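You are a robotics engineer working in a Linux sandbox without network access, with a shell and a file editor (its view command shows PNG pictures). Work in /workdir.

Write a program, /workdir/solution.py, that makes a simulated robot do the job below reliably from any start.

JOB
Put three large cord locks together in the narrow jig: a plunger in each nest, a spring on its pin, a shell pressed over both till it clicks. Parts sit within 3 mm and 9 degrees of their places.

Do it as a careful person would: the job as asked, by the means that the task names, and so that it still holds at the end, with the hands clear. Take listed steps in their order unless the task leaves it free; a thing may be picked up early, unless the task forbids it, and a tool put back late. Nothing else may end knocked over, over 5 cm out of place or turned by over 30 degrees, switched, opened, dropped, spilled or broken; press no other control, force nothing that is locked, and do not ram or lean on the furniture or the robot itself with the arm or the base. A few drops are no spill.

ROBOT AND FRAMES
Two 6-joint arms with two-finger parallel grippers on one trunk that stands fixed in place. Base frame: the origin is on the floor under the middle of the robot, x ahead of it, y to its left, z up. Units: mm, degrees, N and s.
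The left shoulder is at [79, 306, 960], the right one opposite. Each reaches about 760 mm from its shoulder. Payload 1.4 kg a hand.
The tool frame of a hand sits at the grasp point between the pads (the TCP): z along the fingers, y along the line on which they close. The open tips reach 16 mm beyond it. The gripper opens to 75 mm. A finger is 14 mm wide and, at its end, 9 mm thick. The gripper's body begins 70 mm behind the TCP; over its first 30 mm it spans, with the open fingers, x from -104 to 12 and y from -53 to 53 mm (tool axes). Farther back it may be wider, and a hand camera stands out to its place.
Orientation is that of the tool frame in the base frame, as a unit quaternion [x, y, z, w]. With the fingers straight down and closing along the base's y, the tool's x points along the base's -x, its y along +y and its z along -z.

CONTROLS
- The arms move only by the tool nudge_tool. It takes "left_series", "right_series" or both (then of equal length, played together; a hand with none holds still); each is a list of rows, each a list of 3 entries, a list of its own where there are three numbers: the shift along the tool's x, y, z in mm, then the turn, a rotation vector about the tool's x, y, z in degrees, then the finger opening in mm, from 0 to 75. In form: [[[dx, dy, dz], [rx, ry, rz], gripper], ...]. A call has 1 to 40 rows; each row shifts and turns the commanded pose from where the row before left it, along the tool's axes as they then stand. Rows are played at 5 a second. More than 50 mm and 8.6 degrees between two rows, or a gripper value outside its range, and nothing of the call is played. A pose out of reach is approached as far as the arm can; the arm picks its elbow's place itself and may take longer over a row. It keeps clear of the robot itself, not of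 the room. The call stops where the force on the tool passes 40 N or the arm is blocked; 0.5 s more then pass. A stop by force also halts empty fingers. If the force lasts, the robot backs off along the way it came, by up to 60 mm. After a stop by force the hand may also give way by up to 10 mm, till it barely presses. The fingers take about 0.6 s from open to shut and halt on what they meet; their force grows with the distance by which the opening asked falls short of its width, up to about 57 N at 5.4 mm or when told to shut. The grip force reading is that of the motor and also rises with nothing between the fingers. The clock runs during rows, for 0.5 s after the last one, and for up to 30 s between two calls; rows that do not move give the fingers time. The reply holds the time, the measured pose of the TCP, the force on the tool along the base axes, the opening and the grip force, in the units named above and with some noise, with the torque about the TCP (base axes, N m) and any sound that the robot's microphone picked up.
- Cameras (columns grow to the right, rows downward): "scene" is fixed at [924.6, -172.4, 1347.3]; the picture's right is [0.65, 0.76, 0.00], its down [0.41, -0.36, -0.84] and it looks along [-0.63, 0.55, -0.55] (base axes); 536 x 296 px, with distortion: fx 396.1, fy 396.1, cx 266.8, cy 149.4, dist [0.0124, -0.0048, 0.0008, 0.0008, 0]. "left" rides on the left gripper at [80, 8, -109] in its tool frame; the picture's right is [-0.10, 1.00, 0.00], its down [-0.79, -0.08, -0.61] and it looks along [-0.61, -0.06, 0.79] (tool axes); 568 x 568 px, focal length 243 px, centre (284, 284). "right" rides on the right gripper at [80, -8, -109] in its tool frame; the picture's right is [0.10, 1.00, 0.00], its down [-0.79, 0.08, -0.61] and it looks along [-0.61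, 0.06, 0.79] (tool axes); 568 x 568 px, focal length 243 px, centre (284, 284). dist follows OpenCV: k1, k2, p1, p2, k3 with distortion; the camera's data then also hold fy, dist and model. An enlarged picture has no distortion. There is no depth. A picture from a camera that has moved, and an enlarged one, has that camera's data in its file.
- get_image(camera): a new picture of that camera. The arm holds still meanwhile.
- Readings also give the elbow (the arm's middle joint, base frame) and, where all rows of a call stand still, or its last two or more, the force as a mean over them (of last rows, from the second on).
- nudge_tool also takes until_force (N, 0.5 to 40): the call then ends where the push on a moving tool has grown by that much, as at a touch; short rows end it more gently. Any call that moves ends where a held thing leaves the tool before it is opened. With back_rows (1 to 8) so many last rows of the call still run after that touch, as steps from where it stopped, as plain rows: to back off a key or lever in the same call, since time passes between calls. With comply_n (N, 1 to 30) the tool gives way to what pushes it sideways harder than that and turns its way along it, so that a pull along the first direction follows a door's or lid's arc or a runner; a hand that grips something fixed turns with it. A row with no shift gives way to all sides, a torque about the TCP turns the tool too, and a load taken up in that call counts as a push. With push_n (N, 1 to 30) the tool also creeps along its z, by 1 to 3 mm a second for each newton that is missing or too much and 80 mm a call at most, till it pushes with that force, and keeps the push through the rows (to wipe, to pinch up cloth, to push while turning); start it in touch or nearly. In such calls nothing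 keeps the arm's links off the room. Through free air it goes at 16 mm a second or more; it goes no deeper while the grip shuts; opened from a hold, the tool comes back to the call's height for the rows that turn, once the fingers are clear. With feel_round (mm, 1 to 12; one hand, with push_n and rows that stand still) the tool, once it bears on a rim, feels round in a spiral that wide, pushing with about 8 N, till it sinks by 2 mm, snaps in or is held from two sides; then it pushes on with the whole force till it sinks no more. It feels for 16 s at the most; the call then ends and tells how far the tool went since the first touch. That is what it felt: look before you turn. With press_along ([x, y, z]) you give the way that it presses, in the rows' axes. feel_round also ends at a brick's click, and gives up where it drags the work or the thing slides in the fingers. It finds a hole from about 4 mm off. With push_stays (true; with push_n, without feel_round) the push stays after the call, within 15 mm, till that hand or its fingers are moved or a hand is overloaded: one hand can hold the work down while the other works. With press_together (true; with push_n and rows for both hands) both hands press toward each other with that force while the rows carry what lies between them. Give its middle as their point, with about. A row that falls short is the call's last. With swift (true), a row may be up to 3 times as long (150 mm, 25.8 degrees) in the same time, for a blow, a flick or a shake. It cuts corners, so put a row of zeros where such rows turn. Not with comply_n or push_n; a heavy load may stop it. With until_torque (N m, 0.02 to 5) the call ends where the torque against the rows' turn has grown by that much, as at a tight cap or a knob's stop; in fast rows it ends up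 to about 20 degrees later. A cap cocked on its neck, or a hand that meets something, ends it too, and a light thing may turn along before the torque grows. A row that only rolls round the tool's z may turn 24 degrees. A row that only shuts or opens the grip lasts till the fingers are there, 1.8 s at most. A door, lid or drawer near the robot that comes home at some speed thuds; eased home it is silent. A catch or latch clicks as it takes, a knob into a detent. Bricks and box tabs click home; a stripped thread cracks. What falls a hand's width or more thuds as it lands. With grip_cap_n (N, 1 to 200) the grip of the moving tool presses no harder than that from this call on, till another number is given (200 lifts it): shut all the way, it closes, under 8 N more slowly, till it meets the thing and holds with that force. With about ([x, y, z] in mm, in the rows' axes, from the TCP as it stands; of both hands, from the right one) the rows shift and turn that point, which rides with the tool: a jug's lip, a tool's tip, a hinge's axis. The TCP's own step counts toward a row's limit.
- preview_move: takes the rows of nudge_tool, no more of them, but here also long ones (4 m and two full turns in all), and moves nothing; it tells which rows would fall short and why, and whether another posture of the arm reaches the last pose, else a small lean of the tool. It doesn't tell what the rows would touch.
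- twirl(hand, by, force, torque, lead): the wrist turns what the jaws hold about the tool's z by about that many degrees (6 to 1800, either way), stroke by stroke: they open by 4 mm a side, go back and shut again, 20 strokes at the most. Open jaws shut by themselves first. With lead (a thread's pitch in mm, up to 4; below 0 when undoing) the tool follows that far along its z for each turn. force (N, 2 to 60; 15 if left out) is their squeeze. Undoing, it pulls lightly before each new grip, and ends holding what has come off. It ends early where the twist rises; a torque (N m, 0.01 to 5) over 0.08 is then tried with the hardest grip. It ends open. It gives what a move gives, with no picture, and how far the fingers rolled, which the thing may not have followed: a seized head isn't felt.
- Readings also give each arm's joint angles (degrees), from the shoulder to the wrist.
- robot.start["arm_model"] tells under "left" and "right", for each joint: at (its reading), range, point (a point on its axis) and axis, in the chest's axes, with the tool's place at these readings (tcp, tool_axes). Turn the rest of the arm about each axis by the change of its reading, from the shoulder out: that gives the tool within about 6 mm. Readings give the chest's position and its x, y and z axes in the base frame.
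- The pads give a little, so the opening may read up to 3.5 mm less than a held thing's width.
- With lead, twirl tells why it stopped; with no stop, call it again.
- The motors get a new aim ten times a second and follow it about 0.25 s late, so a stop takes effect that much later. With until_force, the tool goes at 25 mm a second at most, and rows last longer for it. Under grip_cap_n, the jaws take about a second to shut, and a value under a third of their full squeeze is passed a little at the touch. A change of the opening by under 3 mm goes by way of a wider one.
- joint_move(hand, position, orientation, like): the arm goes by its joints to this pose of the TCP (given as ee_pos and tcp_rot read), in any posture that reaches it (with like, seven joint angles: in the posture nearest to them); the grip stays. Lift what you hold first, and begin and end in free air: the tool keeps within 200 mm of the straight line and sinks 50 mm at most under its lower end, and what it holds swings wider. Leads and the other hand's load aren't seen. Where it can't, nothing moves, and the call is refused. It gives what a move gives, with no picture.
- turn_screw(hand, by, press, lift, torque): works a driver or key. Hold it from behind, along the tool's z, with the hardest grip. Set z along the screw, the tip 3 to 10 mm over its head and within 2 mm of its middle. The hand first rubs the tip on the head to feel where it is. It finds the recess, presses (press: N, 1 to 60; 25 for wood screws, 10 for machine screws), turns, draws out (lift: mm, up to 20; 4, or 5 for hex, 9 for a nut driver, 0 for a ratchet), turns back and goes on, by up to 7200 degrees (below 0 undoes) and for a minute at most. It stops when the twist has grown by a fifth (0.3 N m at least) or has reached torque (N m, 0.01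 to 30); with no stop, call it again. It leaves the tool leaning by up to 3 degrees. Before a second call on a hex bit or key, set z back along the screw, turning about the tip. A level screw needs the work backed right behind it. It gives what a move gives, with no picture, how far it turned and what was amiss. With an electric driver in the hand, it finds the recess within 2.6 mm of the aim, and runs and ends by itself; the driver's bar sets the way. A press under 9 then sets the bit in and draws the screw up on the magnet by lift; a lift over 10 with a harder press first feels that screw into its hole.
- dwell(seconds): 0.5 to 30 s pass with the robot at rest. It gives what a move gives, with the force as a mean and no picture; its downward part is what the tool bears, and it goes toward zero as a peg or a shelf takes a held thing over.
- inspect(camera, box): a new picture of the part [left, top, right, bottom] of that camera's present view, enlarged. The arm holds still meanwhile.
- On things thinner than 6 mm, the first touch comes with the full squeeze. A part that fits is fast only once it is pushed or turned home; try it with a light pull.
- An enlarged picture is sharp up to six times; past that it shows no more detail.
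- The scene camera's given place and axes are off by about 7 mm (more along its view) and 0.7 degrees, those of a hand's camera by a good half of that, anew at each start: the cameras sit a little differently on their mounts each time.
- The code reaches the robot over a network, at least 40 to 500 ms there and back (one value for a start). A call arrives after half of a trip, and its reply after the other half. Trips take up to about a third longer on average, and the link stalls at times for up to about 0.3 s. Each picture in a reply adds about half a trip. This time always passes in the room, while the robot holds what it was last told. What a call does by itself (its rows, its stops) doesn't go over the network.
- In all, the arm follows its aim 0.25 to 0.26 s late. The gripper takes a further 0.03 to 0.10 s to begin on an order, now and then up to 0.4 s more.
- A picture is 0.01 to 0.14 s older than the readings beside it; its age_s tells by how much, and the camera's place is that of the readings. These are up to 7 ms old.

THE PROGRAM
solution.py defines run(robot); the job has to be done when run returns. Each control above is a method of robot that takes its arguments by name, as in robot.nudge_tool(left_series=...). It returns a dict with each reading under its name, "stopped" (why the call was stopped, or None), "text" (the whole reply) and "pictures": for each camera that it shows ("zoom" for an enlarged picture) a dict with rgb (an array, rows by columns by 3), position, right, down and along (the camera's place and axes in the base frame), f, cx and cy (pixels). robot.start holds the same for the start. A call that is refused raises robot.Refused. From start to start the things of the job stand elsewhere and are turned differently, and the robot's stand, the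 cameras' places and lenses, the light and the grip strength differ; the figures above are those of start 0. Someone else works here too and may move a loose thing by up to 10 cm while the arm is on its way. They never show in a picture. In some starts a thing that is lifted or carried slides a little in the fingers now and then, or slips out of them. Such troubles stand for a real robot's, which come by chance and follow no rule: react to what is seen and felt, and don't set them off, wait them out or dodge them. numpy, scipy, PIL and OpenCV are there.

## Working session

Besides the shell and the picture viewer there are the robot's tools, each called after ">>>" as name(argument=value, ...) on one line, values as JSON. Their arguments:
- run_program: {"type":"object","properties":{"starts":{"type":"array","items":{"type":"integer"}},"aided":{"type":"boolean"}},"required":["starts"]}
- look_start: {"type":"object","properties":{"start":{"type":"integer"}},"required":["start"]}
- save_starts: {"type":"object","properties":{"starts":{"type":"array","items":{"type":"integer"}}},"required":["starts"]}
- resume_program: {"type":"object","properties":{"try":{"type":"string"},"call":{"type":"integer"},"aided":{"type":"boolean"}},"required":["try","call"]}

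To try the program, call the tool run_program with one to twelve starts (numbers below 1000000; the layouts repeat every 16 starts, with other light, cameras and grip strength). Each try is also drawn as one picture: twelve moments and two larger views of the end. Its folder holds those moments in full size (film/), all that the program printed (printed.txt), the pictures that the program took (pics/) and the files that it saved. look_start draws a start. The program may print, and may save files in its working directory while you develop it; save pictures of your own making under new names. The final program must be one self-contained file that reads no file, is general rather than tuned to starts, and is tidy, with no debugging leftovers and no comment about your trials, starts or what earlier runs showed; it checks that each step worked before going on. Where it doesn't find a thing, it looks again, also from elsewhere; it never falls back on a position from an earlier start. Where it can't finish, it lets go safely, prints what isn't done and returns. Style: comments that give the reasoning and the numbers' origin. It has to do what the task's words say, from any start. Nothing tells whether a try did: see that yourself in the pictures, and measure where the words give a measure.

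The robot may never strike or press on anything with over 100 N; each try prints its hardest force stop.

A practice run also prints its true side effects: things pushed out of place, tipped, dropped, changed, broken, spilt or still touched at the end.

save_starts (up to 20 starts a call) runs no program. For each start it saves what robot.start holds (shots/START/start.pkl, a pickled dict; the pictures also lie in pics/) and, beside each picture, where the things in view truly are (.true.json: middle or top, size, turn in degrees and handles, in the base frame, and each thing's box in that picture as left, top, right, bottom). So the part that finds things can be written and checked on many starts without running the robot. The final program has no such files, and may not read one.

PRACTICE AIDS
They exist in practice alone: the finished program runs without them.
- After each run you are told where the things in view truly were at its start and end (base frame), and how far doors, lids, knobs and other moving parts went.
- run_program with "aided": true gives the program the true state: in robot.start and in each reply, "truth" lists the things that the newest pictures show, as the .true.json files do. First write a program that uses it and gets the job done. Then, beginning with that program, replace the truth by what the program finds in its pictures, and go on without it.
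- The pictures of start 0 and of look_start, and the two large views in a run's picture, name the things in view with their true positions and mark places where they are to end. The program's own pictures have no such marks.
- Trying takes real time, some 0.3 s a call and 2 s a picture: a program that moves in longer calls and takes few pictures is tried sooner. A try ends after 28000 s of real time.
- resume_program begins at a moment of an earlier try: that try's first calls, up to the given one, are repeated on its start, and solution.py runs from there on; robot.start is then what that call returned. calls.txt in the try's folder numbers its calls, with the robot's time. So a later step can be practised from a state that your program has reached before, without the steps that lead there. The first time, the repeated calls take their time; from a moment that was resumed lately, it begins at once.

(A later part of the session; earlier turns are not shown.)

```bash
cd /workdir/dev; cat p7_space.py p90_plan.py
```

```text
# ----------------------------------------------------------------------------
# Keeping clear of things.
# ----------------------------------------------------------------------------
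def prism(T, x, y, z, pad=0.0):
    """The planes of a box that is carried down to the floor: what clears it may rise straight up."""
    planes = [[1, 0, 0, -x[1]], [-1, 0, 0, x[0]], [0, 1, 0, -y[1]], [0, -1, 0, y[0]], [0, 0, 1, -z[1]]]
    return (np.array(planes) - [0, 0, 0, pad]) @ inv(T)


def prism_round(node, pad=0.0):
    """The upright prism that holds a node's shape, turned like its flattest axis."""
    axes = node.T[:3, :3].T
    frame = pose(rot(Z * heading(axes[np.abs(axes[:, 2]).argmin()])), node.T[:3, 3])
    corners = apply(inv(frame) @ node.T, node.shape.corners)
    return prism(frame, *np.c_[corners.min(0), corners.max(0)], pad)


def outside(planes, points):
    return (np.asarray(points) @ planes[:, :3].T + planes[:, 3]).max(-1)


def leaflet_prism(T, pad):
    planes = [[1, 0, 0, -210], [-1, 0, 0, -210], [0, -0.867, 0.498, -83.7], [0, 0.988, 0.155, -95.3], [0, 0, 1, -265]]
    return (np.array(planes) - [0, 0, 0, pad]) @ inv(T)


def cluster(points, radii):
    """Balls, with the middle and the radius of one that holds them all."""
    points = np.asarray(points, float)
    middle = (points.min(0) + points.max(0)) / 2
    return points, np.broadcast_to(radii, len(points)), middle, (np.linalg.norm(points - middle, axis=1) + radii).max()


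# What a finger touches is stouter than it looks: felt on a table's edge, it widens in steps from a rounded end.
# Rows: the tool's z at a step, then the least and greatest x behind it and the outer face's distance from the pad.
FINGER_BULK = np.array([(-47, -91, 12, 26), (-30, -80, 7.5, 25), (-11.5, -51, 7.5, 17), (5.5, -32, 7, 10.5),
                        (14, -7, 7, 9.5), (17.4, -4.2, 4.2, 9)])


@functools.cache
def hand_balls(width, play=0.0):
    """The hand as clusters of balls, fingertips first, as each finger opens by `play` from a width.

    The eyes guide only the fingertips, so farther back the radii grow by what 1.5 degrees would make.
    The last cluster is the wrist.
    """
    groups = []
    for stations in ((17.4, 14, 10, 5.5), (0, -6, -11.5, -20), (-30, -38), (-47, -54)):
        points = []
        for z in stations:
            _, back, front, outer = FINGER_BULK[np.searchsorted(FINGER_BULK[:, 0], z)]
            # Far from the tips there is more room to spare, so the balls may lie farther apart.
            apart = 5.5 if z > 0 else 8 if z > -25 else 13
            sides = width / 2 + np.linspace(0, outer + play, int((outer + play) / apart) + 2)
            points.append(grid(np.linspace(back, front, int((front - back) / apart) + 1 + (z > 5.5)),
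                               np.r_[sides, -sides], [z]))
        groups.append(np.concatenate(points))
    for x in ((-104, -90, -75), (-60, -46, -32), (-17, -3, 12)):
        groups.append(np.r_[grid(x, np.linspace(-53, 53, 9), [-62]), grid(x[::2], [-53, 0, 53], [-100])])
    # The camera's underside was felt on the table, at leans from 55 to 72 degrees.
    camera = np.array([(x, y, z, r) for y in (-9, 9) for x, z, r in (
        (79, -129, 22), (85, -113, 10), (92, -118, 10), (96, -126, 10), (72, -111, 14), (55, -112, 15), (30, -115, 15))])
    return [cluster(p, 0.026 * np.maximum(np.hypot(p[:, 0], p[:, 2] - FINGER_TIP) - 8, 0)) for p in groups] + [
        cluster(camera[:, :3], camera[:, 3]), cluster([[-44, 0, z] for z in (-120, -150, -180)], 46)]


class Space:
    """The room's obstacles as convex prisms. Floors are those that fingertips may come close to."""

    def __init__(self, floors, others):
        self.floors, self.planes = len(floors), np.array([*floors, *others])

    def gaps(self, points):
        """(..., 3) -> (..., obstacle): distance from each, a little low near its edges."""
        return functools.reduce(np.maximum, (points @ p[:, :3].T + p[:, 3] for p in self.planes.transpose(1, 0, 2)))

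    def hand(self, tools, clusters, enough=8.0):
        """For tool poses (n, 4, 4): how far the fingertips stay off the floors, and all else off all.

        Distances beyond `enough` are given as that.
        """
        least = np.full((2, len(tools)), float(enough))
        for k, (points, radii, middle, reach) in enumerate(clusters):
            i, j = np.nonzero(self.gaps(tools[:, :3, :3] @ middle + tools[:, :3, 3]) < reach + enough)
            planes = self.planes[j] @ tools[i]
            gaps = functools.reduce(np.maximum, (p[:, :3] @ points.T + p[:, 3:] for p in planes.transpose(1, 0, 2)))
            np.minimum.at(least, (((j >= self.floors) | (k > 0)).astype(int), i), (gaps - radii).min(1))
        return least

    def links(self, chain, q):
        """How far the forearm and the wrist stay off all, for joint angles (n, 6)."""
        _, elbow, fore, wrist = np.moveaxis(chain.skeleton(q), 1, 0)
        return self.gaps(np.array([elbow, (elbow + fore) / 2, (elbow + 3 * fore) / 4, fore, wrist])).min((0, 2)) - 55


# Out of the way of the other arm and of the scene camera: drawn in, raised and turned outward.
PARKED = {'left': np.array([-50, -10, 95, 78, 90, 0]) * DEG, 'right': np.array([-50, -10, 95, 78, 90, 0]) * DEG}


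def joint_line(chain, a, b, pace):
    """Joint angles evenly from a to b, so that the tool goes about `pace` mm a row."""
    far = norm(chain.forward(a)[:3, 3] - chain.forward(b)[:3, 3])
    count = int(max(far / pace, np.abs(b - a).max() / (0.2 * pace * DEG))) + 1
    return a + (b - a) * np.linspace(0, 1, count + 1)[1:, None]


def route(arm, goal, space, load=None, pace=30.0):
    """Joint readings that take the arm to the readings `goal`: up, across and down, as low as is safe."""
    chain = arm.chain
    balls = hand_balls(round(max(arm.width, arm.opening)))
    if load is not None:
        balls = balls + [cluster(apply(load.local, box(*load.kind.half)), 1.0)]

    def raised(q, z):
        T = chain.forward(q)
        rise = max(z - T[2, 3], 0)
        steps = np.linspace(0, rise, int(rise / (0.6 * pace)) + 2)
        path, room = chain.inverse(np.array([shift(0, 0, s) @ T for s in steps]))
        return path[:max(int(np.cumprod(room > 2 * DEG).sum()), 1)]

    def clearance(path):
        tools = np.array([nudged(chain.forward(q), arm.offset) for q in path])
        return min(space.hand(tools, balls, 15).min(), space.links(chain, path).min())

    best = None
    for z in TABLE + np.array([45, 60, 80, 105, 140, 190, 250]):
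        up, down = raised(arm.q, z), raised(goal, z)[::-1]
        drawn_in = [np.r_[q[0], PARKED[arm.hand][1:]] for q in (up[-1], down[0])]
        for stops in [[]] + ([drawn_in[:1], drawn_in[1:], drawn_in] if z > TABLE + 100 else []):
            corners = [up[-1], *stops, down[0]]
            room = min(clearance(np.r_[[a], joint_line(chain, a, b, 10)]) for a, b in zip(corners, corners[1:]))
            # Corners are cut by a few mm on the move, so the arm rests for a row at each.
            across = [q for a, b in zip(corners, corners[1:]) for q in (a, *joint_line(chain, a, b, pace))]
            path = [*up[1:], *across, *down]
            if room >= 12:
                return path
            if best is None or room > best[0]:
                best = room, path
    # Beside something tall the hand may have little room from the outset: the way must not make that worse.
    return best[1] if best[0] > min(3, clearance(np.array([up[-1], down[0]])) - 1) else None


# ----------------------------------------------------------------------------
# Choosing grasps.
# ----------------------------------------------------------------------------
PLAY = 3.0                                    # between each open finger and the part, as a rule
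REGRASP = 4.0                                 # the cost of setting a part down on the way
DRAG = 28.0                                   # the soft arm lags by up to 8 mm of this
BARE_HAND = hand_shape(10)


@functools.cache
def grasps(kind):
    """All the clean ways to hold a kind: the tool's poses in the part's frame, the widths, and costs."""
    found, thin = [], X if kind is SPRING else Y
    for axis, aim, cost, turns in kind.grips:
        for turn in turns * DEG:
            along = rot(axis * turn) @ (X if axis[2] else Z)
            R = np.c_[np.cross(axis, along), axis, along]
            width = 2 * kind.half @ np.abs(axis)
            found.append((pose(R, aim - along * (FINGER_TIP - kind.bite)), width, cost))
            # A part that lies flat is taken with a corner of the pads, which just touches the table.
            down = thin * np.sign(along @ thin)
            if along @ down > 0.5 and abs(axis @ thin) < 0.5:
                corner = np.array([np.clip(40 * R[:, 0] @ down, -5.5, 5.5), 0, FINGER_TIP])
                lowest = max(down @ R @ [x, 0, z] for z, *sides, _ in FINGER_BULK[-2:] for x in sides)
                depth = min(kind.half @ np.abs(thin) - 0.1, 5.0)
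                origin = aim - R @ (corner * [0.5, 0, 1] - 0.8 * depth * Z)
                found.append((pose(R, origin + down * (depth - lowest - origin @ down)), width, cost + 0.6))
    return tuple(np.array(column) for column in zip(*found))


def ramp(value, free, worst, cost, give=0.0):
    """No cost at `free`, growing to `cost` at `worst`, and not allowed beyond, but for a share `give`."""
    share = np.maximum((value - free) / (worst - free), 0)
    return np.where(share > 1 + give, np.inf, cost * share ** 2)


def tool_costs(arm, tools, widths, space, eye, give=0.0, play=PLAY, shut=np.inf):
    """What it costs an arm to work with its tool at each of these poses, which lie close together.

    The fingers open by `play` from their widths, and may close as far as `shut`.
    """
    costs = ramp(np.abs(tools[:, 2, 1]), 0.12, 0.6, 20) + ramp(tools[:, 2, 2], -0.75, -0.3, 3.5, give)
    point = (tools @ [0, 0, FINGER_TIP, 1]).mean(0)[:3]
    # A typical posture tells how the readings will be off there.
    out = unit((point - arm.chain.points[0]) * [1, 1, 0])
    typical = arm.chain.inverse(pose(np.c_[-out, np.cross(Z, out), -Z] @ rot(-0.4 * Y), point))[0]
    offset = arm.error.predict(typical, arm.travel + 100)[0]
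    live = np.nonzero(costs < np.inf)[0]
    for rise in (40, 0):
        read = tools[live]
        read[:, :3, :3] = rot(-offset[3:]) @ read[:, :3, :3]
        read[:, :3, 3] += rise * Z - offset[:3]
        q, room = arm.chain.inverse(read)
        # With the elbow bent by less than 30 degrees the force reading runs wild.
        costs[live] += ramp(room / DEG, 15, 3, 1.5, give) + ramp(q[:, 2] / DEG, 50, 30, 1.5, give)
        keep = costs[live] < np.inf
        live, q = live[keep], q[keep]
    if len(live):
        tools, widths = tools[live], np.broadcast_to(widths, len(costs))[live]
        extra = ramp(space.links(arm.chain, q), 30, 5, 3, give)
        for width in np.unique(widths):
            inner = min(width, shut)
            floor, rest = space.hand(tools[widths == width], hand_balls(inner, play + (width - inner) / 2))
            extra[widths == width] += ramp(floor, 1.5, -0.4, 0.7, 4 * give) + ramp(rest, 7, 0.5, 4, give)
        # The hand's camera sees best from 55 degrees off the plumb line. The scene camera should
        # see the fingertips too, and from another side.
        sight = tools[:, :3, :3] @ unit([80, 0, -125])
        toward = unit(eye - point)
        extra += ((np.arccos(sight[:, 2]) / DEG - 52) / 35) ** 2 + 6 * np.maximum(sight @ toward - 0.75, 0)
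        eyes = ((eye - tools[:, :3, 3])[:, None] @ tools[:, :3, :3])[:, 0]
        bones = arm.chain.skeleton(q)[:, 1:] - point
        bones = np.concatenate([bones, (bones[:, 1:] + bones[:, :-1]) / 2], 1)
        extra += 2.0 * (BARE_HAND.hides(eyes, np.array([0, 0, FINGER_TIP + 4]), 1.0)
                        | (np.linalg.norm(np.cross(bones, toward), axis=2).min(1) < 60))
        costs[live] += extra
    return costs


def grasp_costs(arm, kind, T, space, eye, give=0.0):
    """For each clean grasp of a part at T: what it costs this arm, and the best tool pose for it."""
    keys, widths, plain = grasps(kind)
    twins = T @ kind.twins
    if kind is SPRING:
        # It is never held by its lower end.
        twins = twins[twins[:, 2, 2] > -0.5]
    tools = twins[:, None] @ keys
    costs = tool_costs(arm, tools.reshape(-1, 4, 4), np.tile(widths, len(twins)), space, eye, give)
    costs = costs.reshape(len(twins), -1) + plain
    return costs.min(0), tools[costs.argmin(0), np.arange(len(keys))]


def pinches(part, random, count=4000):
    """Rough ways to take a part that lies too awkwardly for a clean one: clean grasps, askew at random.

    The closing pads square the part up, or at least hold it well enough to bring it into the open.
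    Returns the tool's poses, the widths to clear, the clean grasps' poses and numbers, and costs.
    """
    kind = part.kind
    keys, widths, plain = grasps(kind)
    clean = (part.T @ kind.twins)[:, None] @ keys
    twin, key = np.nonzero((np.abs(clean[..., 2, 1]) < 0.15) & (clean[..., 2, 2] < -0.3))
    chosen = random.integers(len(key), size=count)
    clean, key, reach = clean[twin, key][chosen], key[chosen], max(0.5 * kind.half[0], 4.5)
    lean, yaw, slide, lift = random.uniform(-1, 1, (4, count)) * [[0.55], [0.8], [reach], [3]]
    lean *= random.random(count) < 0.6
    level = unit(np.cross(clean[:, :3, 1], Z))
    R = (Rotation.from_rotvec(yaw[:, None] * Z) * Rotation.from_rotvec(lean[:, None] * level)).as_matrix()
    tools = clean.copy()
    tools[:, :3, :3] = R @ clean[:, :3, :3]
    tools[:, :3, 3] += ((clean - tools)[:, :3, 2] * (FINGER_TIP - 3) + slide[:, None] * level
                        + np.maximum(lift, 0)[:, None] * Z)
    # Centre the fingers on the part, and see how much of it comes between the pads.
    corners = part.shape.corners
    bulk = np.concatenate([corners * [a, 1, b] if kind is not SPRING else corners * [1, 1, a * (2 * b - 1)]
                           for a in (0.2, 0.5, 0.75, 1) for b in (0.2, 0.6, 1)])
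    bulk = apply(part.T, bulk[random.choice(len(bulk), 300)])
    local = (bulk - tools[:, None, :3, 3]) @ tools[:, :3, :3]
    low, high = local[..., 1].min(1), local[..., 1].max(1)
    tools[:, :3, 3] += tools[:, :3, 1] * ((low + high) / 2)[:, None]
    between = (np.abs(local[..., 0]) < 5) & (local[..., 2] < FINGER_TIP - 1)
    caught = np.where(between, local[..., 1], -99).max(1) - np.where(between, local[..., 1], 99).min(1)
    good = (caught > 0.9 * widths[key]) & (between.mean(1) > 0.04)
    # Pads that meet a broad side askew may not square it up. A standing spring is round.
    askew = lean ** 2 + yaw ** 2 * (kind is not SPRING or abs(part.T[2, 2]) < 0.5)
    costs = plain[key] + askew * (6 + widths[key] / 2) + 0.4 * np.maximum(lift, 0) + (slide / reach) ** 2
    return tools[good], np.ceil(high - low)[good], clean[good], key[good], costs[good]


class Grasp:
    """How an arm is to take a part. `grip` is the tool's pose in the part's frame.

    The fingers must clear `span` by `play`. Shut, they stand `width` apart along `axis` of the part.
    """

    def __init__(self, cost, arm, part, tool, width, span=None, clean=None, play=PLAY):
        self.cost, self.arm, self.part, self.width, self.play = cost, arm, part, width, play
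        self.grip, self.span = inv(part.T) @ tool, span or width
        self.axis = part.T[:3, :3].T @ (tool if clean is None else clean)[:3, 1]
        self.rough = clean is not None
        self.stroke = None                    # if set, the shut fingers only drag the part so far


class Planner:
    """Plans how to bring a part of a kind to a nest, if need be by way of free spots on the mat."""

    def __init__(self, bench, kind, nest, without=()):
        self.bench, self.kind, self.nest, self.eye = bench, kind, nest, bench.scene.node.T[:3, 3]
        for self.give in (0.0, 0.15, 0.3):
            self.last = self.costs(self.seat(), bench.space(without, nest), self.give)
            if self.last.min() < np.inf:
                break

    def blocker(self):
        """The loose part that stands in the hand's way to the nest, if there is one."""
        loose = [p for p in self.bench.parts if p.nest is None]

        def cost(kept):
            return Planner(self.bench, self.kind, self.nest, [p for p in loose if p is not kept]).last.min()

        return max(loose, key=cost) if self.last.min() > cost(None) + 3 * REGRASP else None

    def seat(self):
        return shift(0, 0, self.kind.drop) @ self.bench.seat(self.kind, self.nest)

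    def costs(self, T, space, give=0.0):
        return np.concatenate([grasp_costs(arm, self.kind, T, space, self.eye, give)[0] for arm in self.bench.arms])

    def detours(self):
        """The stops, what is left to do from each, and what is left to do once the part is held by each grasp."""
        space, stops, table = self.bench.space(), [], []
        for spot in self.bench.free_spots():
            for rest, span in self.kind.rests:
                for yaw in np.arange(0, span, 22.5 * DEG):
                    stops.append(pose(rot(Z * yaw) @ rest, spot + Z * self.kind.height(rest)))
                    table.append(self.costs(stops[-1], space) + (rest[2, 2] < 0.5))
        table, onward = np.array(table).reshape(-1, len(self.last)), self.last
        for _ in range(4):
            left = (table + onward).min(1) + REGRASP
            onward = np.minimum(self.last, (table + left[:, None]).min(0, initial=np.inf))
        return stops, left, onward

    def grasp(self, parts, grudge):
        """The best way to take one of the parts, or None. grudge(arm, part, tools) gives further costs."""
        firsts = []
        for part in parts:
            space = self.bench.space(without=[part], nest=part.nest)
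            for k, arm in enumerate(self.bench.arms):
                costs, tools = grasp_costs(arm, self.kind, part.T, space, self.eye)
                firsts.append((k, part, costs + part.doubt + grudge(arm, part, tools), tools))

        def best(onward):
            totals = np.array([costs + onward.reshape(2, -1)[k] for k, _, costs, _ in firsts])
            row, key = np.unravel_index(totals.argmin(), totals.shape)
            k, part, _, tools = firsts[row]
            return Grasp(totals[row, key], self.bench.arms[k], part, tools[key], grasps(self.kind)[1][key])

        found = best(self.last)
        if found.cost >= 2 * REGRASP + self.last.min():
            found = best(self.detours[2])
        if found.cost > 7 * REGRASP + self.last.min():
            found = min([found, *(g for part in parts for g in self.pinch(part, grudge))], key=lambda g: g.cost)
        if found.cost > 15 * REGRASP + self.last.min():
            found = min([found, *(g for part in parts for g in self.drag(part, grudge))], key=lambda g: g.cost)
        return found if found.cost < np.inf else None

    def pinch(self, part, grudge):
        """Yields the best rough ways to take a part, out of some batches."""
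        space, random = self.bench.space(without=[part]), np.random.default_rng(0)
        for _ in range(8):
            tools, spans, clean, keys, plain = pinches(part, random)
            for arm, onward in zip(self.bench.arms, self.detours[2].reshape(2, -1)):
                for play, cost in ((PLAY, 3 * REGRASP), (1.5, 4 * REGRASP)):
                    costs = (plain + cost + part.doubt + grudge(arm, part, tools) + onward[keys]
                             + tool_costs(arm, tools, spans, space, self.eye, 0.1, play, 2 * part.kind.half[1]))
                    k = costs.argmin()
                    yield Grasp(costs[k], arm, part, tools[k], grasps(part.kind)[1][keys[k]], spans[k], clean[k], play)

    def drag(self, part, grudge, count=4000):
        """Yields for each arm the best of some random ways to draw a part into the open, with shut fingertips on it."""
        bench, random, tips = self.bench, np.random.default_rng(0), hand_balls(0)[0][0]
        space, top = bench.space(without=[part]), part.T[:3, 3] + Z * part.kind.height(part.T[:3, :3])
        for arm in bench.arms:
            yaw, tilt, aside, way = random.uniform([-1, 0, -6, 0], [1, 1, 6, 2 * np.pi], (count, 4)).T
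            tools = np.tile(np.eye(4), (count, 1, 1))
            R = tools[:, :3, :3] = Rotation.from_euler(
                'ZY', np.c_[heading(top - arm.chain.points[0]) + yaw, np.pi - tilt]).as_matrix()
            contact = tips[(R[:, 2] @ tips.T).argmin(1)] * [1, 0, 1] + aside[:, None] * Y
            tools[:, :3, 3] = top - (R @ contact[..., None])[..., 0]
            strokes = DRAG * np.c_[np.cos(way), np.sin(way), 0 * way]
            costs = 12 * REGRASP + self.last.min() + part.doubt + grudge(arm, part, tools) + (aside / 4) ** 2
            for share in (0, 0.5, 1):
                moved = tools.copy()
                moved[:, :3, 3] += share * strokes
                costs += tool_costs(arm, moved, 0, space, self.eye, 0.1, 0.5)
            # It should end clear of all, and nearer to the arm.
            ends = part.T[:3, 3] + strokes
            costs += (ramp(space.gaps(ends)[:, 1:].min(1), 35, 8, 12) + np.where(bench.allowed(ends), 0, np.inf)
                      + ramp(np.linalg.norm((ends - arm.chain.points[0])[:, :2], axis=1), 500, 700, 8))
            k = costs.argmin()
            grasp = Grasp(costs[k], arm, part, tools[k], 0, play=0.5)
            grasp.stroke = strokes[k]
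            yield grasp

    def target(self, arm, part, seat_cost):
        """Where to put a part as it is now held: its pose there, and whether that is its place in the nest."""
        def best(T, space):
            twins = T @ part.kind.twins
            if part.kind is SPRING:
                # Its own ends are alike, but the fingers must be at the upper one.
                twins = twins[twins[:, 2, 2] * (inv(part.local) @ [0, 0, FINGER_TIP - 3, 1])[2] > -0.5]
            costs = tool_costs(arm, twins @ inv(part.local), round(arm.width + 1), space, self.eye, self.give + 0.2)
            return costs.min(), twins[costs.argmin()]

        cost, T = best(self.seat(), self.bench.space(nest=self.nest))
        found = cost + seat_cost, shift(0, 0, -self.kind.drop) @ T, True
        if found[0] >= 2 * REGRASP + self.last.min():
            space, (stops, left, _) = self.bench.space(), self.detours
            for stop, onward in zip(stops, np.minimum(left, 60)):
                if onward < found[0] and space.gaps(stop[:3, 3])[1:].min() > 25:
                    cost, T = best(stop, space)
                    found = min(found, (cost + onward + (abs(T[2, 2]) < 0.5), T, False), key=lambda f: f[0])
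        if found[0] == np.inf:
            raise Mishap(f'no place was found to put the {part.kind.name}')
        return found[1:]


def best_order(bench):
    """The leaflet's order, unless a finished lock would then stand in the hand's way."""
    eye = bench.scene.node.T[:3, 3]

    @functools.cache
    def cost(kind, nest, done):
        placed = [Part(k, bench.seat(k, n), None) for k, n in done]
        for part, (_, n) in zip(placed, done):
            part.nest = n
        space = bench.space(without=bench.parts, nest=nest, extra=placed)
        T = shift(0, 0, kind.drop) @ bench.seat(kind, nest)
        return min(40, *(grasp_costs(arm, kind, T, space, eye)[0].min() for arm in bench.arms))

    def total(order):
        return sum(cost(kind, nest, frozenset(order[:k])) for k, (kind, nest) in enumerate(order))

    leaflet = [(kind, 0) for kind in KINDS] + [(kind, nest) for kind in KINDS for nest in (1, 2)]
    # Near the end of its reach the hand cannot lean any other way, so the farthest nest must come first.
    hardest, far = max((cost(SHELL, nest, frozenset()), nest) for nest in (0, 2))
    far_first = [(kind, nest) for nest in (far, 1, 2 - far) for kind in KINDS]
    return far_first if hardest > 5 or total(far_first) < total(leaflet) - 2 else leaflet
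```

```bash
cd /workdir/dev; cat p6_arm.py; cat p3_models.py
```

```text
# ----------------------------------------------------------------------------
# Cameras and arms.
# ----------------------------------------------------------------------------
class Mishap(Exception):
    """A step has not worked: look again and try anew."""


# Half of each joint's backlash, which the readings do not show, and how far its motor lags behind
# its aim through friction. Both are from small moves to and fro in front of the jig.
BACKLASH = np.array([0.145, 0.07, 0.01, 0.02, 0.065, 0.04]) * DEG
FRICTION = np.array([0.06, 0.33, 0.12, 0.55, 0.35, 0.45]) * DEG
# The base and the last two joints move the tool out of the arm's plane.
SIDEWAYS = np.array([True, False, False, False, True, True])
# The base joint comes slowly to its angle from so far, so that its backlash ends up on a known side.
RUN_UP = np.array([0.5, 0, 0, 0, 0, 0]) * DEG
# A hand that pitches by so much for each mm that it comes down keeps shoulder, elbow and wrist all
# turning one way. Otherwise one of them sticks, and the tool strays by up to 3 mm.
RAKE = 0.2 * DEG
# N mm per radian that a joint's motor gives for lagging behind its aim, from presses on the jig.
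STIFFNESS = np.array([250, 420, 280, 22, 20, 20]) * 1e3
# With the elbow straighter than this, a millimetre more of reach takes over a degree.
STRETCHED = 20 * DEG
# The sticky joints creep on for so many more rows than a call waits by itself.
SETTLE = 2
# A load of so many N is a touch: the force reading's noise is under 1 N.
TOUCH = 3.5
LINK_BALL = np.r_[box(28, 28, 28), 48 * np.eye(3), -48 * np.eye(3)]


class Camera:
    def __init__(self, robot, name, node):
        self.robot, self.name, self.node = robot, name, node
        self.whole = View(robot.start['pictures'][name], node)
        self.blockers = []

    def look(self, point=None, radius=0.0):
        """A new picture, enlarged till it just holds a ball round the point."""
        size = self.whole.size
        zoom = 0 if point is None else min(size.min() / (2 * radius * self.whole.scale(point)), 6)
        if zoom < 1.15:
            return View(self.robot.get_image(camera=self.name)['pictures'][self.name], self.node, self.blockers)
        half = size / zoom / 2
        middle = np.clip(self.whole.project(point), half, size - half)
        return View(self.enlarged(np.r_[middle - half, middle + half].round()), self.node, self.blockers)

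    def enlarged(self, frame):
        return self.robot.inspect(camera=self.name, box=[int(v) for v in frame])['pictures']['zoom']

    def scan(self, points, fineness):
        """Enlarged pictures, joined into one, that show these points at up to so many pixels per mm."""
        size, uv = self.whole.size, self.whole.project(points)
        tile = np.round(size / np.clip(fineness / self.whole.scale(points.mean(0)), 1.5, 6))
        # Neighbours overlap by two pixels, as the whole picture is slightly distorted.
        cells = np.unique((uv - uv.min(0)) // (tile - 2), axis=0)
        corners = np.unique(np.clip(np.floor(uv.min(0)) + cells * (tile - 2), 0, size - tile), axis=0)
        pictures = [self.enlarged(np.r_[corner, corner + tile]) for corner in corners]
        first = pictures[0]
        places = np.round([[first['cx'] - p['cx'], first['cy'] - p['cy']] for p in pictures]).astype(int)
        places -= places.min(0)
        height, width = first['rgb'].shape[:2]
        rgb = np.empty((*(places.max(0)[::-1] + (height, width)), 3), np.uint8)
        rgb[:] = np.median(np.concatenate([p['rgb'][::8, ::8] for p in pictures]), (0, 1))
        done = np.zeros(rgb.shape[:2], bool)
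        for (u, v), p in zip(places, pictures):
            # Each picture has its own exposure: match it to the earlier ones where they overlap.
            window = np.s_[v:v + height, u:u + width]
            shared = done[window]
            gain = (rgb[window][shared].sum(0) + 1e3) / (p['rgb'][shared].sum(0) + 1e3)
            rgb[window], done[window] = np.minimum(p['rgb'] * gain, 255), True
        return View(dict(first, rgb=rgb, cx=first['cx'] + places[0, 0], cy=first['cy'] + places[0, 1]),
                    self.node, self.blockers)


class ReadingError:
    """Learns how the tool's true pose differs from its reading: a Gaussian process.

    The sizes come from comparing readings with pictures of the jig: most of the error is a
    constant offset of each joint, a little changes with posture, and half a millimetre
    holds only till the arm has moved on by a few centimetres.
    """

    def __init__(self, chain):
        self.chain, self.places, self.infos, self.pulls = chain, [], [], []
        self.solver = None

    def place(self, q, travel):
        T, J = self.chain.forward(q), self.chain.jacobian(q)
        turn_only, frame, tool = J.copy(), np.eye(6), np.kron(np.eye(2), T[:3, :3])
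        turn_only[:3], frame[:3, 3:] = 0, -skew(T[:3, 3] - [500, 0, TABLE])
        steady = np.c_[J * 1.6 * DEG, turn_only * 0.5 * DEG, frame @ spread(10, 0.7) ** 0.5,
                       tool @ spread(1.5, 0.15) ** 0.5]
        return q, travel, steady, np.c_[J * 0.045 * DEG, spread(0.33, 0.02) ** 0.5]

    @staticmethod
    def kernel(a, b):
        (qa, sa, fa, ga), (qb, sb, fb, gb) = ([np.array(v) for v in zip(*p)] for p in (a, b))
        alike = np.exp(-0.5 * ((qa[:, None] - qb[None]) ** 2).sum(2) / (32 * DEG) ** 2)
        recent = np.exp(-np.abs(sa[:, None] - sb[None]) / 25)
        return (np.vstack(fa) @ np.vstack(fb).T + np.kron(alike, spread(0.9, 0.28))
                + np.kron(recent, np.ones((6, 6))) * (np.vstack(ga) @ np.vstack(gb).T))

    def add(self, q, travel, info, pull):
        if self.places and travel - self.places[-1][1] < 0.5:
            self.infos[-1], self.pulls[-1] = self.infos[-1] + info, self.pulls[-1] + pull
        else:
            # The first fixes are wide pictures of the jig and stay; of the rest the oldest go.
            for series, item in ((self.places, self.place(q, travel)), (self.infos, info), (self.pulls, pull)):
                series[:] = series[:8] + series[8:][-50:] + [item]
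        self.solver = None

    def predict(self, q, travel):
        here = [self.place(q, travel)]
        prior = self.kernel(here, here)
        if not self.places:
            return np.zeros(6), prior
        if self.solver is None:
            info = block_diag(*self.infos)
            self.solver = np.linalg.solve(np.eye(len(info)) + info @ self.kernel(self.places, self.places),
                                          np.c_[np.concatenate(self.pulls), info])
        k = self.kernel(here, self.places)
        cov = prior - k @ self.solver[:, 1:] @ k.T
        return k @ self.solver[:, 0], (cov + cov.T) / 2 + spread(0.1, 0.02)


class Arm:
    """One arm. `tool` is the node of its true pose; the camera and the fingers hang on it."""

    def __init__(self, robot, hand):
        self.robot, self.hand, self.chain = robot, hand, Chain(robot.start, hand)
        self.error = ReadingError(self.chain)
        self.read = read_pose(robot.start, hand)
        self.travel, self.way = 0.0, np.ones(6)          # each joint's last sense of turning
        self.idle = np.zeros(6, bool)                    # joints whose aims rest amid their slack
        self.width = self.opening = min(robot.start[hand + '_width'], 75)
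        self.given_mount = inv(self.read) @ View(robot.start['pictures'][hand]).read
        self.tool = Node(self.read)
        self.body = Node(np.eye(4), hand_shape(self.width), parent=self.tool)
        self.mount = Node(self.given_mount, parent=self.tool)
        self.camera = Camera(robot, hand, Node(np.eye(4), parent=self.mount))
        self.cross_checked = False                       # the last fit had the fingers from both cameras
        self.limbs = Node(np.eye(4))
        # The upward force read after a descent in free air, and what the hand now bears beyond it.
        self.friction, self.load, self.bent = 2.5, 0.0, False
        self.sounds, self.lookouts = [], []
        self.sync(self.read)
        # The joint angles round which the present command holds the arm, and their variance (mm2).
        self.rest, self.doubt, self.lead = self.q, 9.0, 0

    def sync(self, reading=None):
        """Learn from any fit of the tool since the last reading, and take a new one."""
        tool, read = self.tool, self.read
        if reading is not None:
            motors = self.chain.inverse(reading)[0]
            q = motors - self.way * BACKLASH
            if self.idle[0]:
                q[0] = np.clip(self.q[0], motors[0] - BACKLASH[0], motors[0] + BACKLASH[0])
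            read = self.chain.forward(q)
        if tool.cov is not tool.prior_cov and not self.bent:
            after, before = np.linalg.inv(tool.cov), np.linalg.inv(tool.prior_cov)
            self.error.add(self.q, self.travel, after - before,
                           after @ gap(tool.local, self.read) - before @ gap(tool.prior, self.read))
        mount, lens = self.mount, self.camera.node
        mount.reset(*((mount.local, mount.cov + lens.prior_cov * 0.02) if self.cross_checked
                      else (mount.prior, mount.prior_cov)))
        lens.reset(lens.prior, lens.prior_cov)
        self.cross_checked = False
        moved = gap(read, self.read)
        self.travel += max(norm(moved[:3]) + 60 * norm(moved[3:]) - 0.4, 0)
        self.read, self.q = read, self.chain.inverse(read)[0]
        self.offset, cov = self.error.predict(self.q, self.travel)
        # Under a load the arm bends unread, by about 2 mm for 15 N. Nothing is learned from that.
        self.bent = self.load > TOUCH
        tool.reset(nudged(read, self.offset), cov + self.bent * spread(0.13 * self.load, 0.03 * self.load))
        self.limbs.shape = Shape()
        bones = self.chain.skeleton(self.q)
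        for a, b in zip(bones, bones[1:]):
            self.limbs.shape.solid(np.r_[a + LINK_BALL, b + LINK_BALL], edges=False)

    def calibrate(self):
        """Find the camera's true place on the hand from how it sees the fingers, open and nearly shut."""
        camera = Node(self.given_mount, cov=spread(4, 0.5))
        wide = View(self.robot.start['pictures'][self.hand], camera), Node(np.eye(4), finger_shape(75))
        fit([wide], blurs=(6, 4, 2, 1), step=3, seek=10)
        self.mount.reset(camera.T, None)
        self.grip(14)
        view = self.look(self.tool.T[:3, 3], 36)
        view.cam, view.blockers = camera, []
        fit([wide, (view, Node(np.eye(4), finger_shape(self.width)))], blurs=(4, 2, 1, 1), step=3, seek=3)
        # That leaves the camera's distance from the fingers open by 2 mm, till the scene camera has helped.
        # On top of it, each picture of the jig is off by about 0.6 mm that way.
        sight = np.r_[unit(FINGER_TIP * Z - camera.T[:3, 3]), 0, 0, 0]
        ahead = np.kron(np.eye(2), camera.T[:3, :3].T) @ sight
        self.mount.reset(camera.T, spread(0.01, 0.001) + np.outer(sight, sight) * 2 ** 2)
        self.camera.node.reset(np.eye(4), spread(0.01, 0.001) + np.outer(ahead, ahead) * 0.6 ** 2)

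    def look(self, point=None, radius=0.0):
        view = self.camera.look(point, radius)
        self.sync(view.read @ inv(self.given_mount))
        return view

    def solve(self, goal):
        """The joint readings at which the tool truly has this pose, and how far they are from a limit."""
        q = self.chain.inverse(nudged(goal, -self.offset))[0]
        far = norm(gap(goal, self.tool.T)[:3])
        q, room = self.chain.inverse(nudged(goal, -self.error.predict(q, self.travel + far)[0]))
        return q, min(room, q[2] - STRETCHED)

    def joints(self, goal):
        q, room = self.solve(goal)
        if room < 0:
            raise Mishap(f'the {self.hand} arm does not reach there')
        return q

    def follow(self, path, touch=False, push=None):
        """Go through joint angles, one a row. With `touch` the hand may come to bear on something.

        A joint that turns back has its friction and backlash taken up at once, so that all start together.
        A sideways joint that is not needed is aimed at the middle of them, where the aim's jitter
        does not move it. With `push`, one number a row, the aims lead further by what makes the tool
        push straight down so hard.
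        """
        def aim():
            return self.chain.forward(self.rest + self.way * ~self.idle * (FRICTION + BACKLASH) + self.lead)

        last, rows, first, farthest = aim(), [], self.rest, self.rest
        self.idle = SIDEWAYS & (np.abs(np.array(path) - first).max(0) < 0.02 * DEG)
        for k, q in enumerate(path):
            self.way = np.where((farthest - q) * self.way > 0.03 * DEG, -self.way, self.way)
            farthest = np.where((q - farthest) * self.way > 0, q, farthest)
            self.rest = q
            self.lead = 0 if push is None else -push[k] * self.chain.jacobian(q)[2] / STIFFNESS
            step = gap(aim(), last)
            pieces = int(max(norm(step[:3]) / 48, norm(step[3:]) / (8.4 * DEG))) + 1
            for _ in range(pieces):
                new = nudged(last, step / pieces)
                row, last = inv(last) @ new, new
                rows.append([row[:3, 3].tolist(), (rotvec(row[:3, :3]) / DEG).tolist(), self.opening])
        rows.append([[0, 0, 0], [0, 0, 0], self.opening])
        for k in range(0, len(rows), 40):
            reply = self.robot.nudge_tool(**{self.hand + '_series': rows[k:k + 40]})
            self.sounds.append(str(reply.get('heard')))
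            self.width, self.force = reply[self.hand + '_width'], np.array(reply[self.hand + '_ft_force'])
            self.load = max(self.force[2] - self.friction, 0) * touch
            self.body.shape = hand_shape(self.width)
            self.sync(read_pose(reply, self.hand))
            if reply['stopped']:
                # After a stop the command is the reading.
                self.rest, self.lead, self.doubt = self.q - self.way * ~self.idle * FRICTION, 0, 9.0
                raise Mishap(f"the {self.hand} arm was stopped: {reply['stopped']}")
        far = norm(self.chain.jacobian(self.q)[:3] @ (self.rest - first))
        if far > 0.01 and push is None and not self.bent:
            # The arm stops at random within 0.5 mm of where the command holds it: average that out.
            self.doubt += 0.2 ** 2 + (0.03 * far) ** 2
            gain = self.doubt / (self.doubt + 0.5 ** 2)
            self.rest = self.rest + (self.q - self.rest) * [gain * (not self.idle[0]), gain, gain, gain, 1, 1]
            self.doubt *= 1 - gain

    def line(self, start, end, pace):
        """Joint angles that take the tool straight from one set to another, `pace` mm a row."""
        a, b = self.chain.forward(start), self.chain.forward(end)
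        step = gap(b, a)
        # This is for fine work: nothing checks the way for obstacles.
        if norm(step[:2]) > 40 or norm(step[3:]) > 25 * DEG:
            raise Mishap(f'the {self.hand} hand is too far from where it should be')
        count = int(max(norm(step[:3]) / pace, norm(step[3:]) / (6 * DEG))) + 1
        return list(self.chain.inverse(np.array([nudged(a, step * (k + 1) / count) for k in range(count)]))[0])

    def raked(self, tool, point, height):
        """The pose from which the hand comes down by a height to `tool`. `point`, in the tool's frame, goes straight."""
        axis = self.chain.jacobian(self.chain.inverse(tool)[0])[3:, 1]
        return shift(0, 0, height) @ screw(axis, apply(tool, point), -RAKE * height) @ tool

    def spare(self, q, point, kept):
        """Joint angles that put a point of the hand where q does, as far as they can without the joints `kept`."""
        target = apply(self.chain.forward(q), point)
        first = q = np.where(kept, self.rest, q)
        ways = np.array([[1, 0, 0, 0, 0, 0], [0, 1, 0, -1, 0, 0], [0, 0, 1, -1, 0, 0]]).T[:, int(kept[0]):]
        for _ in range(2):
            T, J = self.chain.forward(q), self.chain.jacobian(q)
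            moves = (J[:3] - skew(T[:3, :3] @ point) @ J[3:]) @ ways
            q = q + ways @ np.linalg.lstsq(moves, target - apply(T, point), rcond=None)[0]
        if np.abs(q - first).max() > 8 * DEG:
            raise Mishap(f'the {self.hand} hand is turned too far from how it should be')
        return q

    def aside(self, goal, point):
        """How far a point of the hand is from its goal across the arm's plane, which a descent does not mend."""
        return (apply(self.tool.T, point) - apply(goal, point)) @ self.chain.jacobian(self.q)[3:, 1]

    def land(self, goal, point, leeway):
        """Come down on a pose in free air, always in the same way, till the readings are within a leeway."""
        for attempt in range(8):
            q = self.joints(goal)
            # The last two joints are too sticky for small turns.
            q = self.spare(q, point, (np.arange(6) > 3) & (np.abs(q - self.rest) < 0.9 * DEG))
            tool = self.chain.forward(q)
            path = self.chain.inverse(np.array([self.raked(tool, point, h) for h in (8, 8, 8, 5.4, 2.7, 0)]))[0]
            path -= np.outer([1, 1, 0.5, 0, 0, 0], RUN_UP)
            self.follow([*self.line(self.rest, path[0], 8), *path[1:], *SETTLE * [path[-1]]])
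            self.friction += 0.5 * (self.force[2] - self.friction)
            if (abs(self.aside(goal, point)) < leeway * (1 + 0.1 * attempt)
                    and norm(apply(self.tool.T, point) - apply(goal, point)) < 1 + leeway):
                return

    def descend(self, goal, point, pace):
        """Go on down to a pose in the arm's plane, `pace` mm a row. What is amiss in that plane is mended first.

        The joints lag unequally: at 2.5 mm a row the tool bows outward by a millimetre or two.
        """
        q = self.spare(self.joints(goal(0)), point, SIDEWAYS)
        height = (apply(self.chain.forward(self.rest), point) - apply(self.chain.forward(q), point))[2]
        heights = np.linspace(max(height - 1, 0), 0, int(abs(height) / pace) + 1)
        path = [self.spare(self.joints(goal(h)), point, SIDEWAYS) for h in heights]
        self.follow([*SETTLE * path[:1], *path, *SETTLE * path[-1:]], True)

    def rise(self, height):
        """Straight up, as far as the arm reaches."""
        steps = np.linspace(0, height, int(height / 4) + 2)[1:]
        path, room = self.chain.inverse(np.array([shift(0, 0, s) @ self.chain.forward(self.rest) for s in steps]))
        self.follow([self.rest, *path[np.cumprod(room > 0) > 0]])

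    def slide(self, way, pace=2.0):
        """Move straight and slowly by a shift, maybe against something."""
        end = self.chain.inverse(shift(way) @ self.chain.forward(self.rest))[0]
        self.follow(self.line(self.rest, end, pace), True)

    def bear_down(self, start, end):
        """Change the downward push from one force to another, by up to 3 N a row, and hold it briefly."""
        push = np.r_[np.linspace(start, end, int(abs(end - start) / 3) + 2)[1:], end]
        self.follow([self.rest] * len(push), True, push)

    @property
    def empty(self):
        """Fingers that hold something stay at least 2 mm wider than they are asked to."""
        return self.width < self.opening + 0.8

    def grip(self, opening):
        self.opening = float(np.clip(opening, 0, 75))
        self.follow([self.rest] * 3, True)


# ----------------------------------------------------------------------------
# The things. All sizes were measured from enlarged pictures.
# A part's frame: origin in its middle, x along its length, z up as it sits in the jig.
# The jig's and the board's: origin on the table, x along the length.
# ----------------------------------------------------------------------------
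TABLE = 740.0
NEST_PITCH, NEST_FLOOR, NEST_RIM, NEST_HALF = 68.5, 16.8, 23.65, (19.7, 7.4)
BOARD_TOP = 9.0
PLUNGER_HALF = np.array([15.33, 3.12, 11.4])
SHELL_HALF = np.array([20.83, 6.48, 14.04])
SPRING_HALF = np.array([2.6, 2.6, 8.4])
NOTCH_FLOOR, PIN_TIP = 3.34, 12.95
MOUTH = 15.8, 3.5
FINGER_TIP = 16.0


def rectangle(a, b, z, x=0.0):
    return [[x - a, -b, z], [x + a, -b, z], [x + a, b, z], [x - a, b, z], [x - a, -b, z]]


def oval(a, b, power, y, count=40):
    t = (np.arange(count) + 0.5) * 2 * np.pi / count
    r = (np.abs(np.cos(t)) ** power + np.abs(np.sin(t)) ** power) ** (-1 / power)
    return np.c_[a * r * np.cos(t), np.full(count, y), b * r * np.sin(t)]


def hole(x, y, z, radius):
    t = np.linspace(0, 2 * np.pi, 17)
    return np.c_[x + radius * np.cos(t), np.full(17, y), z + radius * np.sin(t)]


def disc(radius, z, count=12, x=0.0, y=0.0):
    t = np.arange(count) * 2 * np.pi / count
    return np.c_[x + radius * np.cos(t), y + radius * np.sin(t), np.full(count, z)]


def slab(a, b, z, bevel):
    """A box whose upper and upright edges are bevelled."""
    return np.r_[box(a - bevel, b, (z[0], z[1] - bevel)), box(a, b - bevel, (z[0], z[1] - bevel)),
                 box(a - bevel, b - bevel, z)]


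def jig_shape(detail=True):
    """Without detail it serves for pictures that are too coarse to show the bevels."""
    shape = Shape().solid(slab(105.7, 26.17, (0, NEST_FLOOR), 1.1), crease=30) if detail else Shape().solid(
        box(105.3, 26.0, (0, NEST_FLOOR)))
    # The foot of the bar lies in its own soft shadow, which would pull the fit outward.
    shape.cuts = [([-106, -27, -1], [106, 27, 0.5])]
    for side in (-1, 1):
        shape.solid(box((side * 105.3, side * 127.9), 12.05, (0, 3.0)))
    (a, b), (a1, b1), (a2, b2), throat = NEST_HALF, (17.0, 4.63), (15.8, 3.41), 22.1
    for x in NEST_PITCH * np.arange(-1, 2):
        shape.solid(box((x - a, x + a), b, (NEST_FLOOR, NEST_RIM)), hides=not detail)
        if detail:
            shape.line(rectangle(a1, b1, NEST_RIM, x), Z).line(rectangle(a2, b2, throat, x), Z)
            for low, high in (((a, (b2, b)), (a, (b1, b))), (((a2, a), b), ((a1, a), b))):
                wall = np.r_[box(*low, (NEST_FLOOR, throat)), box(*high, (NEST_FLOOR, NEST_RIM))]
                for side in (-1, 1):
                    shape.solid(wall * [side, side, 1] + x * X, edges=False)
    return shape


# The board's holders as boxes: for shells, springs and plungers.
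BOARD_HOLDERS = [((x - a, x + a), (y - b, y + b), (BOARD_TOP, top)) for x in (-75.4, 0, 75.4)
                 for a, y, b, top in ((14.45, 46.45, 2.9, 31.4), (1.2, 2.0, 1.2, 16.5), (18.8, -43.7, 5.8, 15.0))]


def board_shape():
    shape = Shape().solid(box(110, 64, (1.0, BOARD_TOP)))
    for (x, y, (low, top)), pocket in zip(BOARD_HOLDERS[::3], BOARD_HOLDERS[2::3]):
        inset = np.array([1.5, -1.5])
        shape.solid(np.r_[box(x, y, (low, top - 1.5)), box(x + inset, y + inset, (low, top))], crease=25)
        shape.solid(box(*pocket))
    return shape


def plunger_shape():
    a, h, b = PLUNGER_HALF
    notch = 3.36
    shape = Shape().solid(np.concatenate([oval(a - inset, b - inset, 5.2, side * y, 48) for side in (-1, 1)
                                          for y, inset in ((h, 0.58), (h - 0.58, 0))]),
                          crease=180, bright=True, hides=False)
    shape.cuts = [([-notch + 0.1, -5, 10], [notch - 0.1, -1.6, 12]), ([-notch + 0.1, 1.6, 10], [notch - 0.1, 5, 12])]
    shape.solid(box(a - 2, h - 0.1, (2 - b, NOTCH_FLOOR)), edges=False)
    for side in (-1, 1):
        shape.solid(np.r_[box((side * notch, side * 10), h - 0.1, (2 - b, b - 0.4)),
                          box((side * notch, side * (a - 1)), h - 0.1, (4 - b, b - 4))], edges=False)
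        y = side * h
        shape.line(hole(-8.71, y, 4.24, 3.83), side * Y).line(hole(8.71, y, 4.24, 3.83), side * Y)
        shape.line([[-notch, y, b - 0.5], [-notch, y, NOTCH_FLOOR], [notch, y, NOTCH_FLOOR],
                    [notch, y, b - 0.5]], side * Y)
        shape.line([[side * notch, 0.5 - h, b], [side * notch, h - 0.5, b]], Z)
    return shape.solid(np.r_[disc(1.37, NOTCH_FLOOR), disc(1.37, 10.9), disc(0.58, PIN_TIP)], crease=180)


def shell_shape():
    a, h, b = SHELL_HALF
    rings = ((h, 2.94), (5.44, 0.94), (3.48, 0))
    shape = Shape().solid(np.concatenate([oval(a - inset, b - inset, 2.63, side * y)
                                          for side in (-1, 1) for y, inset in rings]), crease=180, bright=True)
    for side in (-1, 1):
        y = side * h
        shape.line(hole(-8.73, y, 0, 3.68), side * Y, 0).line(hole(8.73, y, 0, 3.68), side * Y, 0)
        shape.line([[-0.9, y, -3.55], [0.9, y, -3.55], [0.9, y, 2.6], [-0.9, y, 2.6], [-0.9, y, -3.55]],
                   side * Y, 0)
    # The mouth follows the rounded underside.
    x = np.linspace(-MOUTH[0], MOUTH[0], 9)
    lip = np.c_[x, np.full(9, MOUTH[1]), -b * (1 - np.abs(x / a) ** 2.63) ** (1 / 2.63)]
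    rim = np.r_[lip, lip[::-1] * [1, -1, 1], lip[:1]]
    for ends in zip(rim, rim[1:]):
        shape.line(ends, np.mean(ends, 0) * [0.035, 0.04, 0] - Z, 0)
    return shape


# A finger's cross-sections in the tool frame, y counted from the pad's face.
FINGER = np.array([[(5.4, 3.7, -50), (7.2, 22.9, -50), (-63.1, 23.2, -50), (-63.8, 4.7, -50)],
                   [(4.0, 0.5, -12.8), (6.8, 7.65, -12.8), (-30.1, 7.8, -12.8), (-29.8, 0.67, -12.8)],
                   [(5.2, 0, 16), (5.95, 2.76, 16), (-5.0, 2.3, 16), (-5.2, -0.13, 16)]])


def finger_shape(width):
    shape = Shape()
    for side in (-1, 1):
        root, knee, tip = (FINGER + Y * width / 2) * [1, side, 1]
        shape.solid(np.r_[root, knee], crease=180).solid(np.r_[knee, tip], crease=180)
    shape.cuts = [([-200, -200, -200], [200, 200, -25]), ([-200, -200, -13.2], [200, 200, -12.4])]
    return shape


def hand_shape(width):
    """The fingers with the gripper's body behind them, for what they hide."""
    shape = finger_shape(width)
    # Grey on the grey jig, a fit that is one edge off still has two thirds of its points on edges.
    shape.least = 0.7
    for side in (-1, 1):
        shape.solid(box((-91, 9), side * (width / 2 + np.array([0, 23.5])), (-68, -49.5)), edges=False)
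    return shape.solid(box((-93, 9), 35, (-83, -68)), edges=False).solid(
        np.r_[disc(32, -83, x=-44), disc(36, -260, x=-44)], edges=False)


class Coil(Shape):
    """A spring has no outline of its own: it is fitted as a cylinder to the patch of its wires."""

    def probe(self, view, body, *rest):
        # The patch's border is only good to 0.6 mm: both sides must keep pulling.
        return Probe(view.wires(body.T), body, *rest, soft=0.6)


def leaflet_shape():
    """An A3 sheet that leans back by 30 degrees on a stand."""
    sheet = [[-210, -96.5, 0], [-210, 55, 264], [210, 55, 264], [210, -96.5, 0], [-210, -96.5, 0]]
    return Shape().solid(np.r_[sheet, box(210, 96.5, (0, 0))], edges=False).line(sheet, [0, -0.87, 0.5], 0)


def block(x, y, z):
    return Shape().solid(box(x, y, z), edges=False)


JIG, JIG_PLAIN, BOARD, LEAFLET = jig_shape(), jig_shape(False), board_shape(), leaflet_shape()
# The jig is screwed to the bench, so the bench's own things are given in the jig's frame:
# the mat, the part of it that belongs to this job, the sideboard and the next work place.
MAT = (-700, 280), (-320, 400)
WORK = (-310, 280), (-309, 200)
SIDEBOARD = (290, 800), (-97, 900), (0, 306)
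NEXT_PLACE = (-700, -315), (-320, 100), (0, 45)
NEXT_LEAFLET = shift(-487, 192, 0)
# The robot's cross bar and mast, in the base frame.
CROSS_BAR = (-165, 165), (-430, 430), (785, 850)
MAST = (-35, 35), (-35, 35), (850, 1600)


class Kind:
    """A kind of part.

    rests: how it can lie on a level surface: the turn from upright, and the yaws that differ.
    twins: the turns that leave it looking the same.
    grips: the axis that the fingers close along, the point that they aim at, a cost, and the turns round the axis.
    bite: how far the fingertips reach beyond that point.
    seat: the height of its middle over the table when it is in its place.
    drop: how far above that place it is let go.
    """

    def __init__(self, name, shape, half, rests, twins, grips, bite, seat, drop=0.0):
        self.name, self.shape, self.half, self.grips = name, shape, half, grips
        self.rests = [(rot(turn * DEG), span * DEG) for turn, span in rests]
        self.twins = np.array([pose(R) for R in twins])
        self.bite, self.seat, self.drop = bite, seat, drop

    def height(self, R):
        """Of its middle over the surface that it rests on."""
        return float(-(self.shape.corners @ R[2]).min())


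HALF_TURN = [np.eye(3), rot(Z * np.pi)]
ALL_ROUND = np.arange(0, 360, 3)
# At the end of its reach the hand must lean by about 55 degrees, and holds a part by its near corner.
REACHING = np.arange(117, 135, 1)
PLUNGER = Kind('plunger', plunger_shape(), PLUNGER_HALF, [(0 * X, 180), (90 * X, 360), (90 * Y, 360)], HALF_TURN,
               [(Y, 5.5 * Z, 0.0, ALL_ROUND), (X, 3 * Z, 1.5, ALL_ROUND), (Y, 8 * Z - 10.5 * X, 3.0, REACHING)]
               + [(Y, 7.5 * Z + a * 8 * X, 1.5, ALL_ROUND) for a in (-1, 1)]
               + [(a * Z, b * 8.5 * X, 4.0, ALL_ROUND) for a in (-1, 1) for b in (-1, 1)],
               bite=4.0, seat=NEST_FLOOR + PLUNGER_HALF[2] + 0.6)
SPRING = Kind('spring', Coil().solid(np.r_[disc(2.6, -8.4, 24), disc(2.6, 8.4, 24)], hides=False, crease=180,
                                     bright=True), SPRING_HALF, [(0 * X, 1), (90 * X, 180)],
              [rot(X * end) @ rot(Z * yaw) for end in (0, np.pi) for yaw in np.arange(0, 360, 10) * DEG],
              [(Y, 4 * Z, 0.0, ALL_ROUND)], bite=3.5, seat=PLUNGER.seat + NOTCH_FLOOR + SPRING_HALF[2], drop=5.0)
SHELL = Kind('shell', shell_shape(), SHELL_HALF, [(0 * X, 180), (90 * X, 360)], HALF_TURN,
             [(Y, 3 * Z, 0.0, ALL_ROUND), (X, 0 * Z, 1.5, ALL_ROUND), (Y, 6 * Z - 9 * X, 3.0, REACHING)]
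             + [(a * Z, 0 * Z, 2.0, ALL_ROUND) for a in (-1, 1)],
             bite=6.0, seat=PLUNGER.seat + 9.6)
KINDS = PLUNGER, SPRING, SHELL
```

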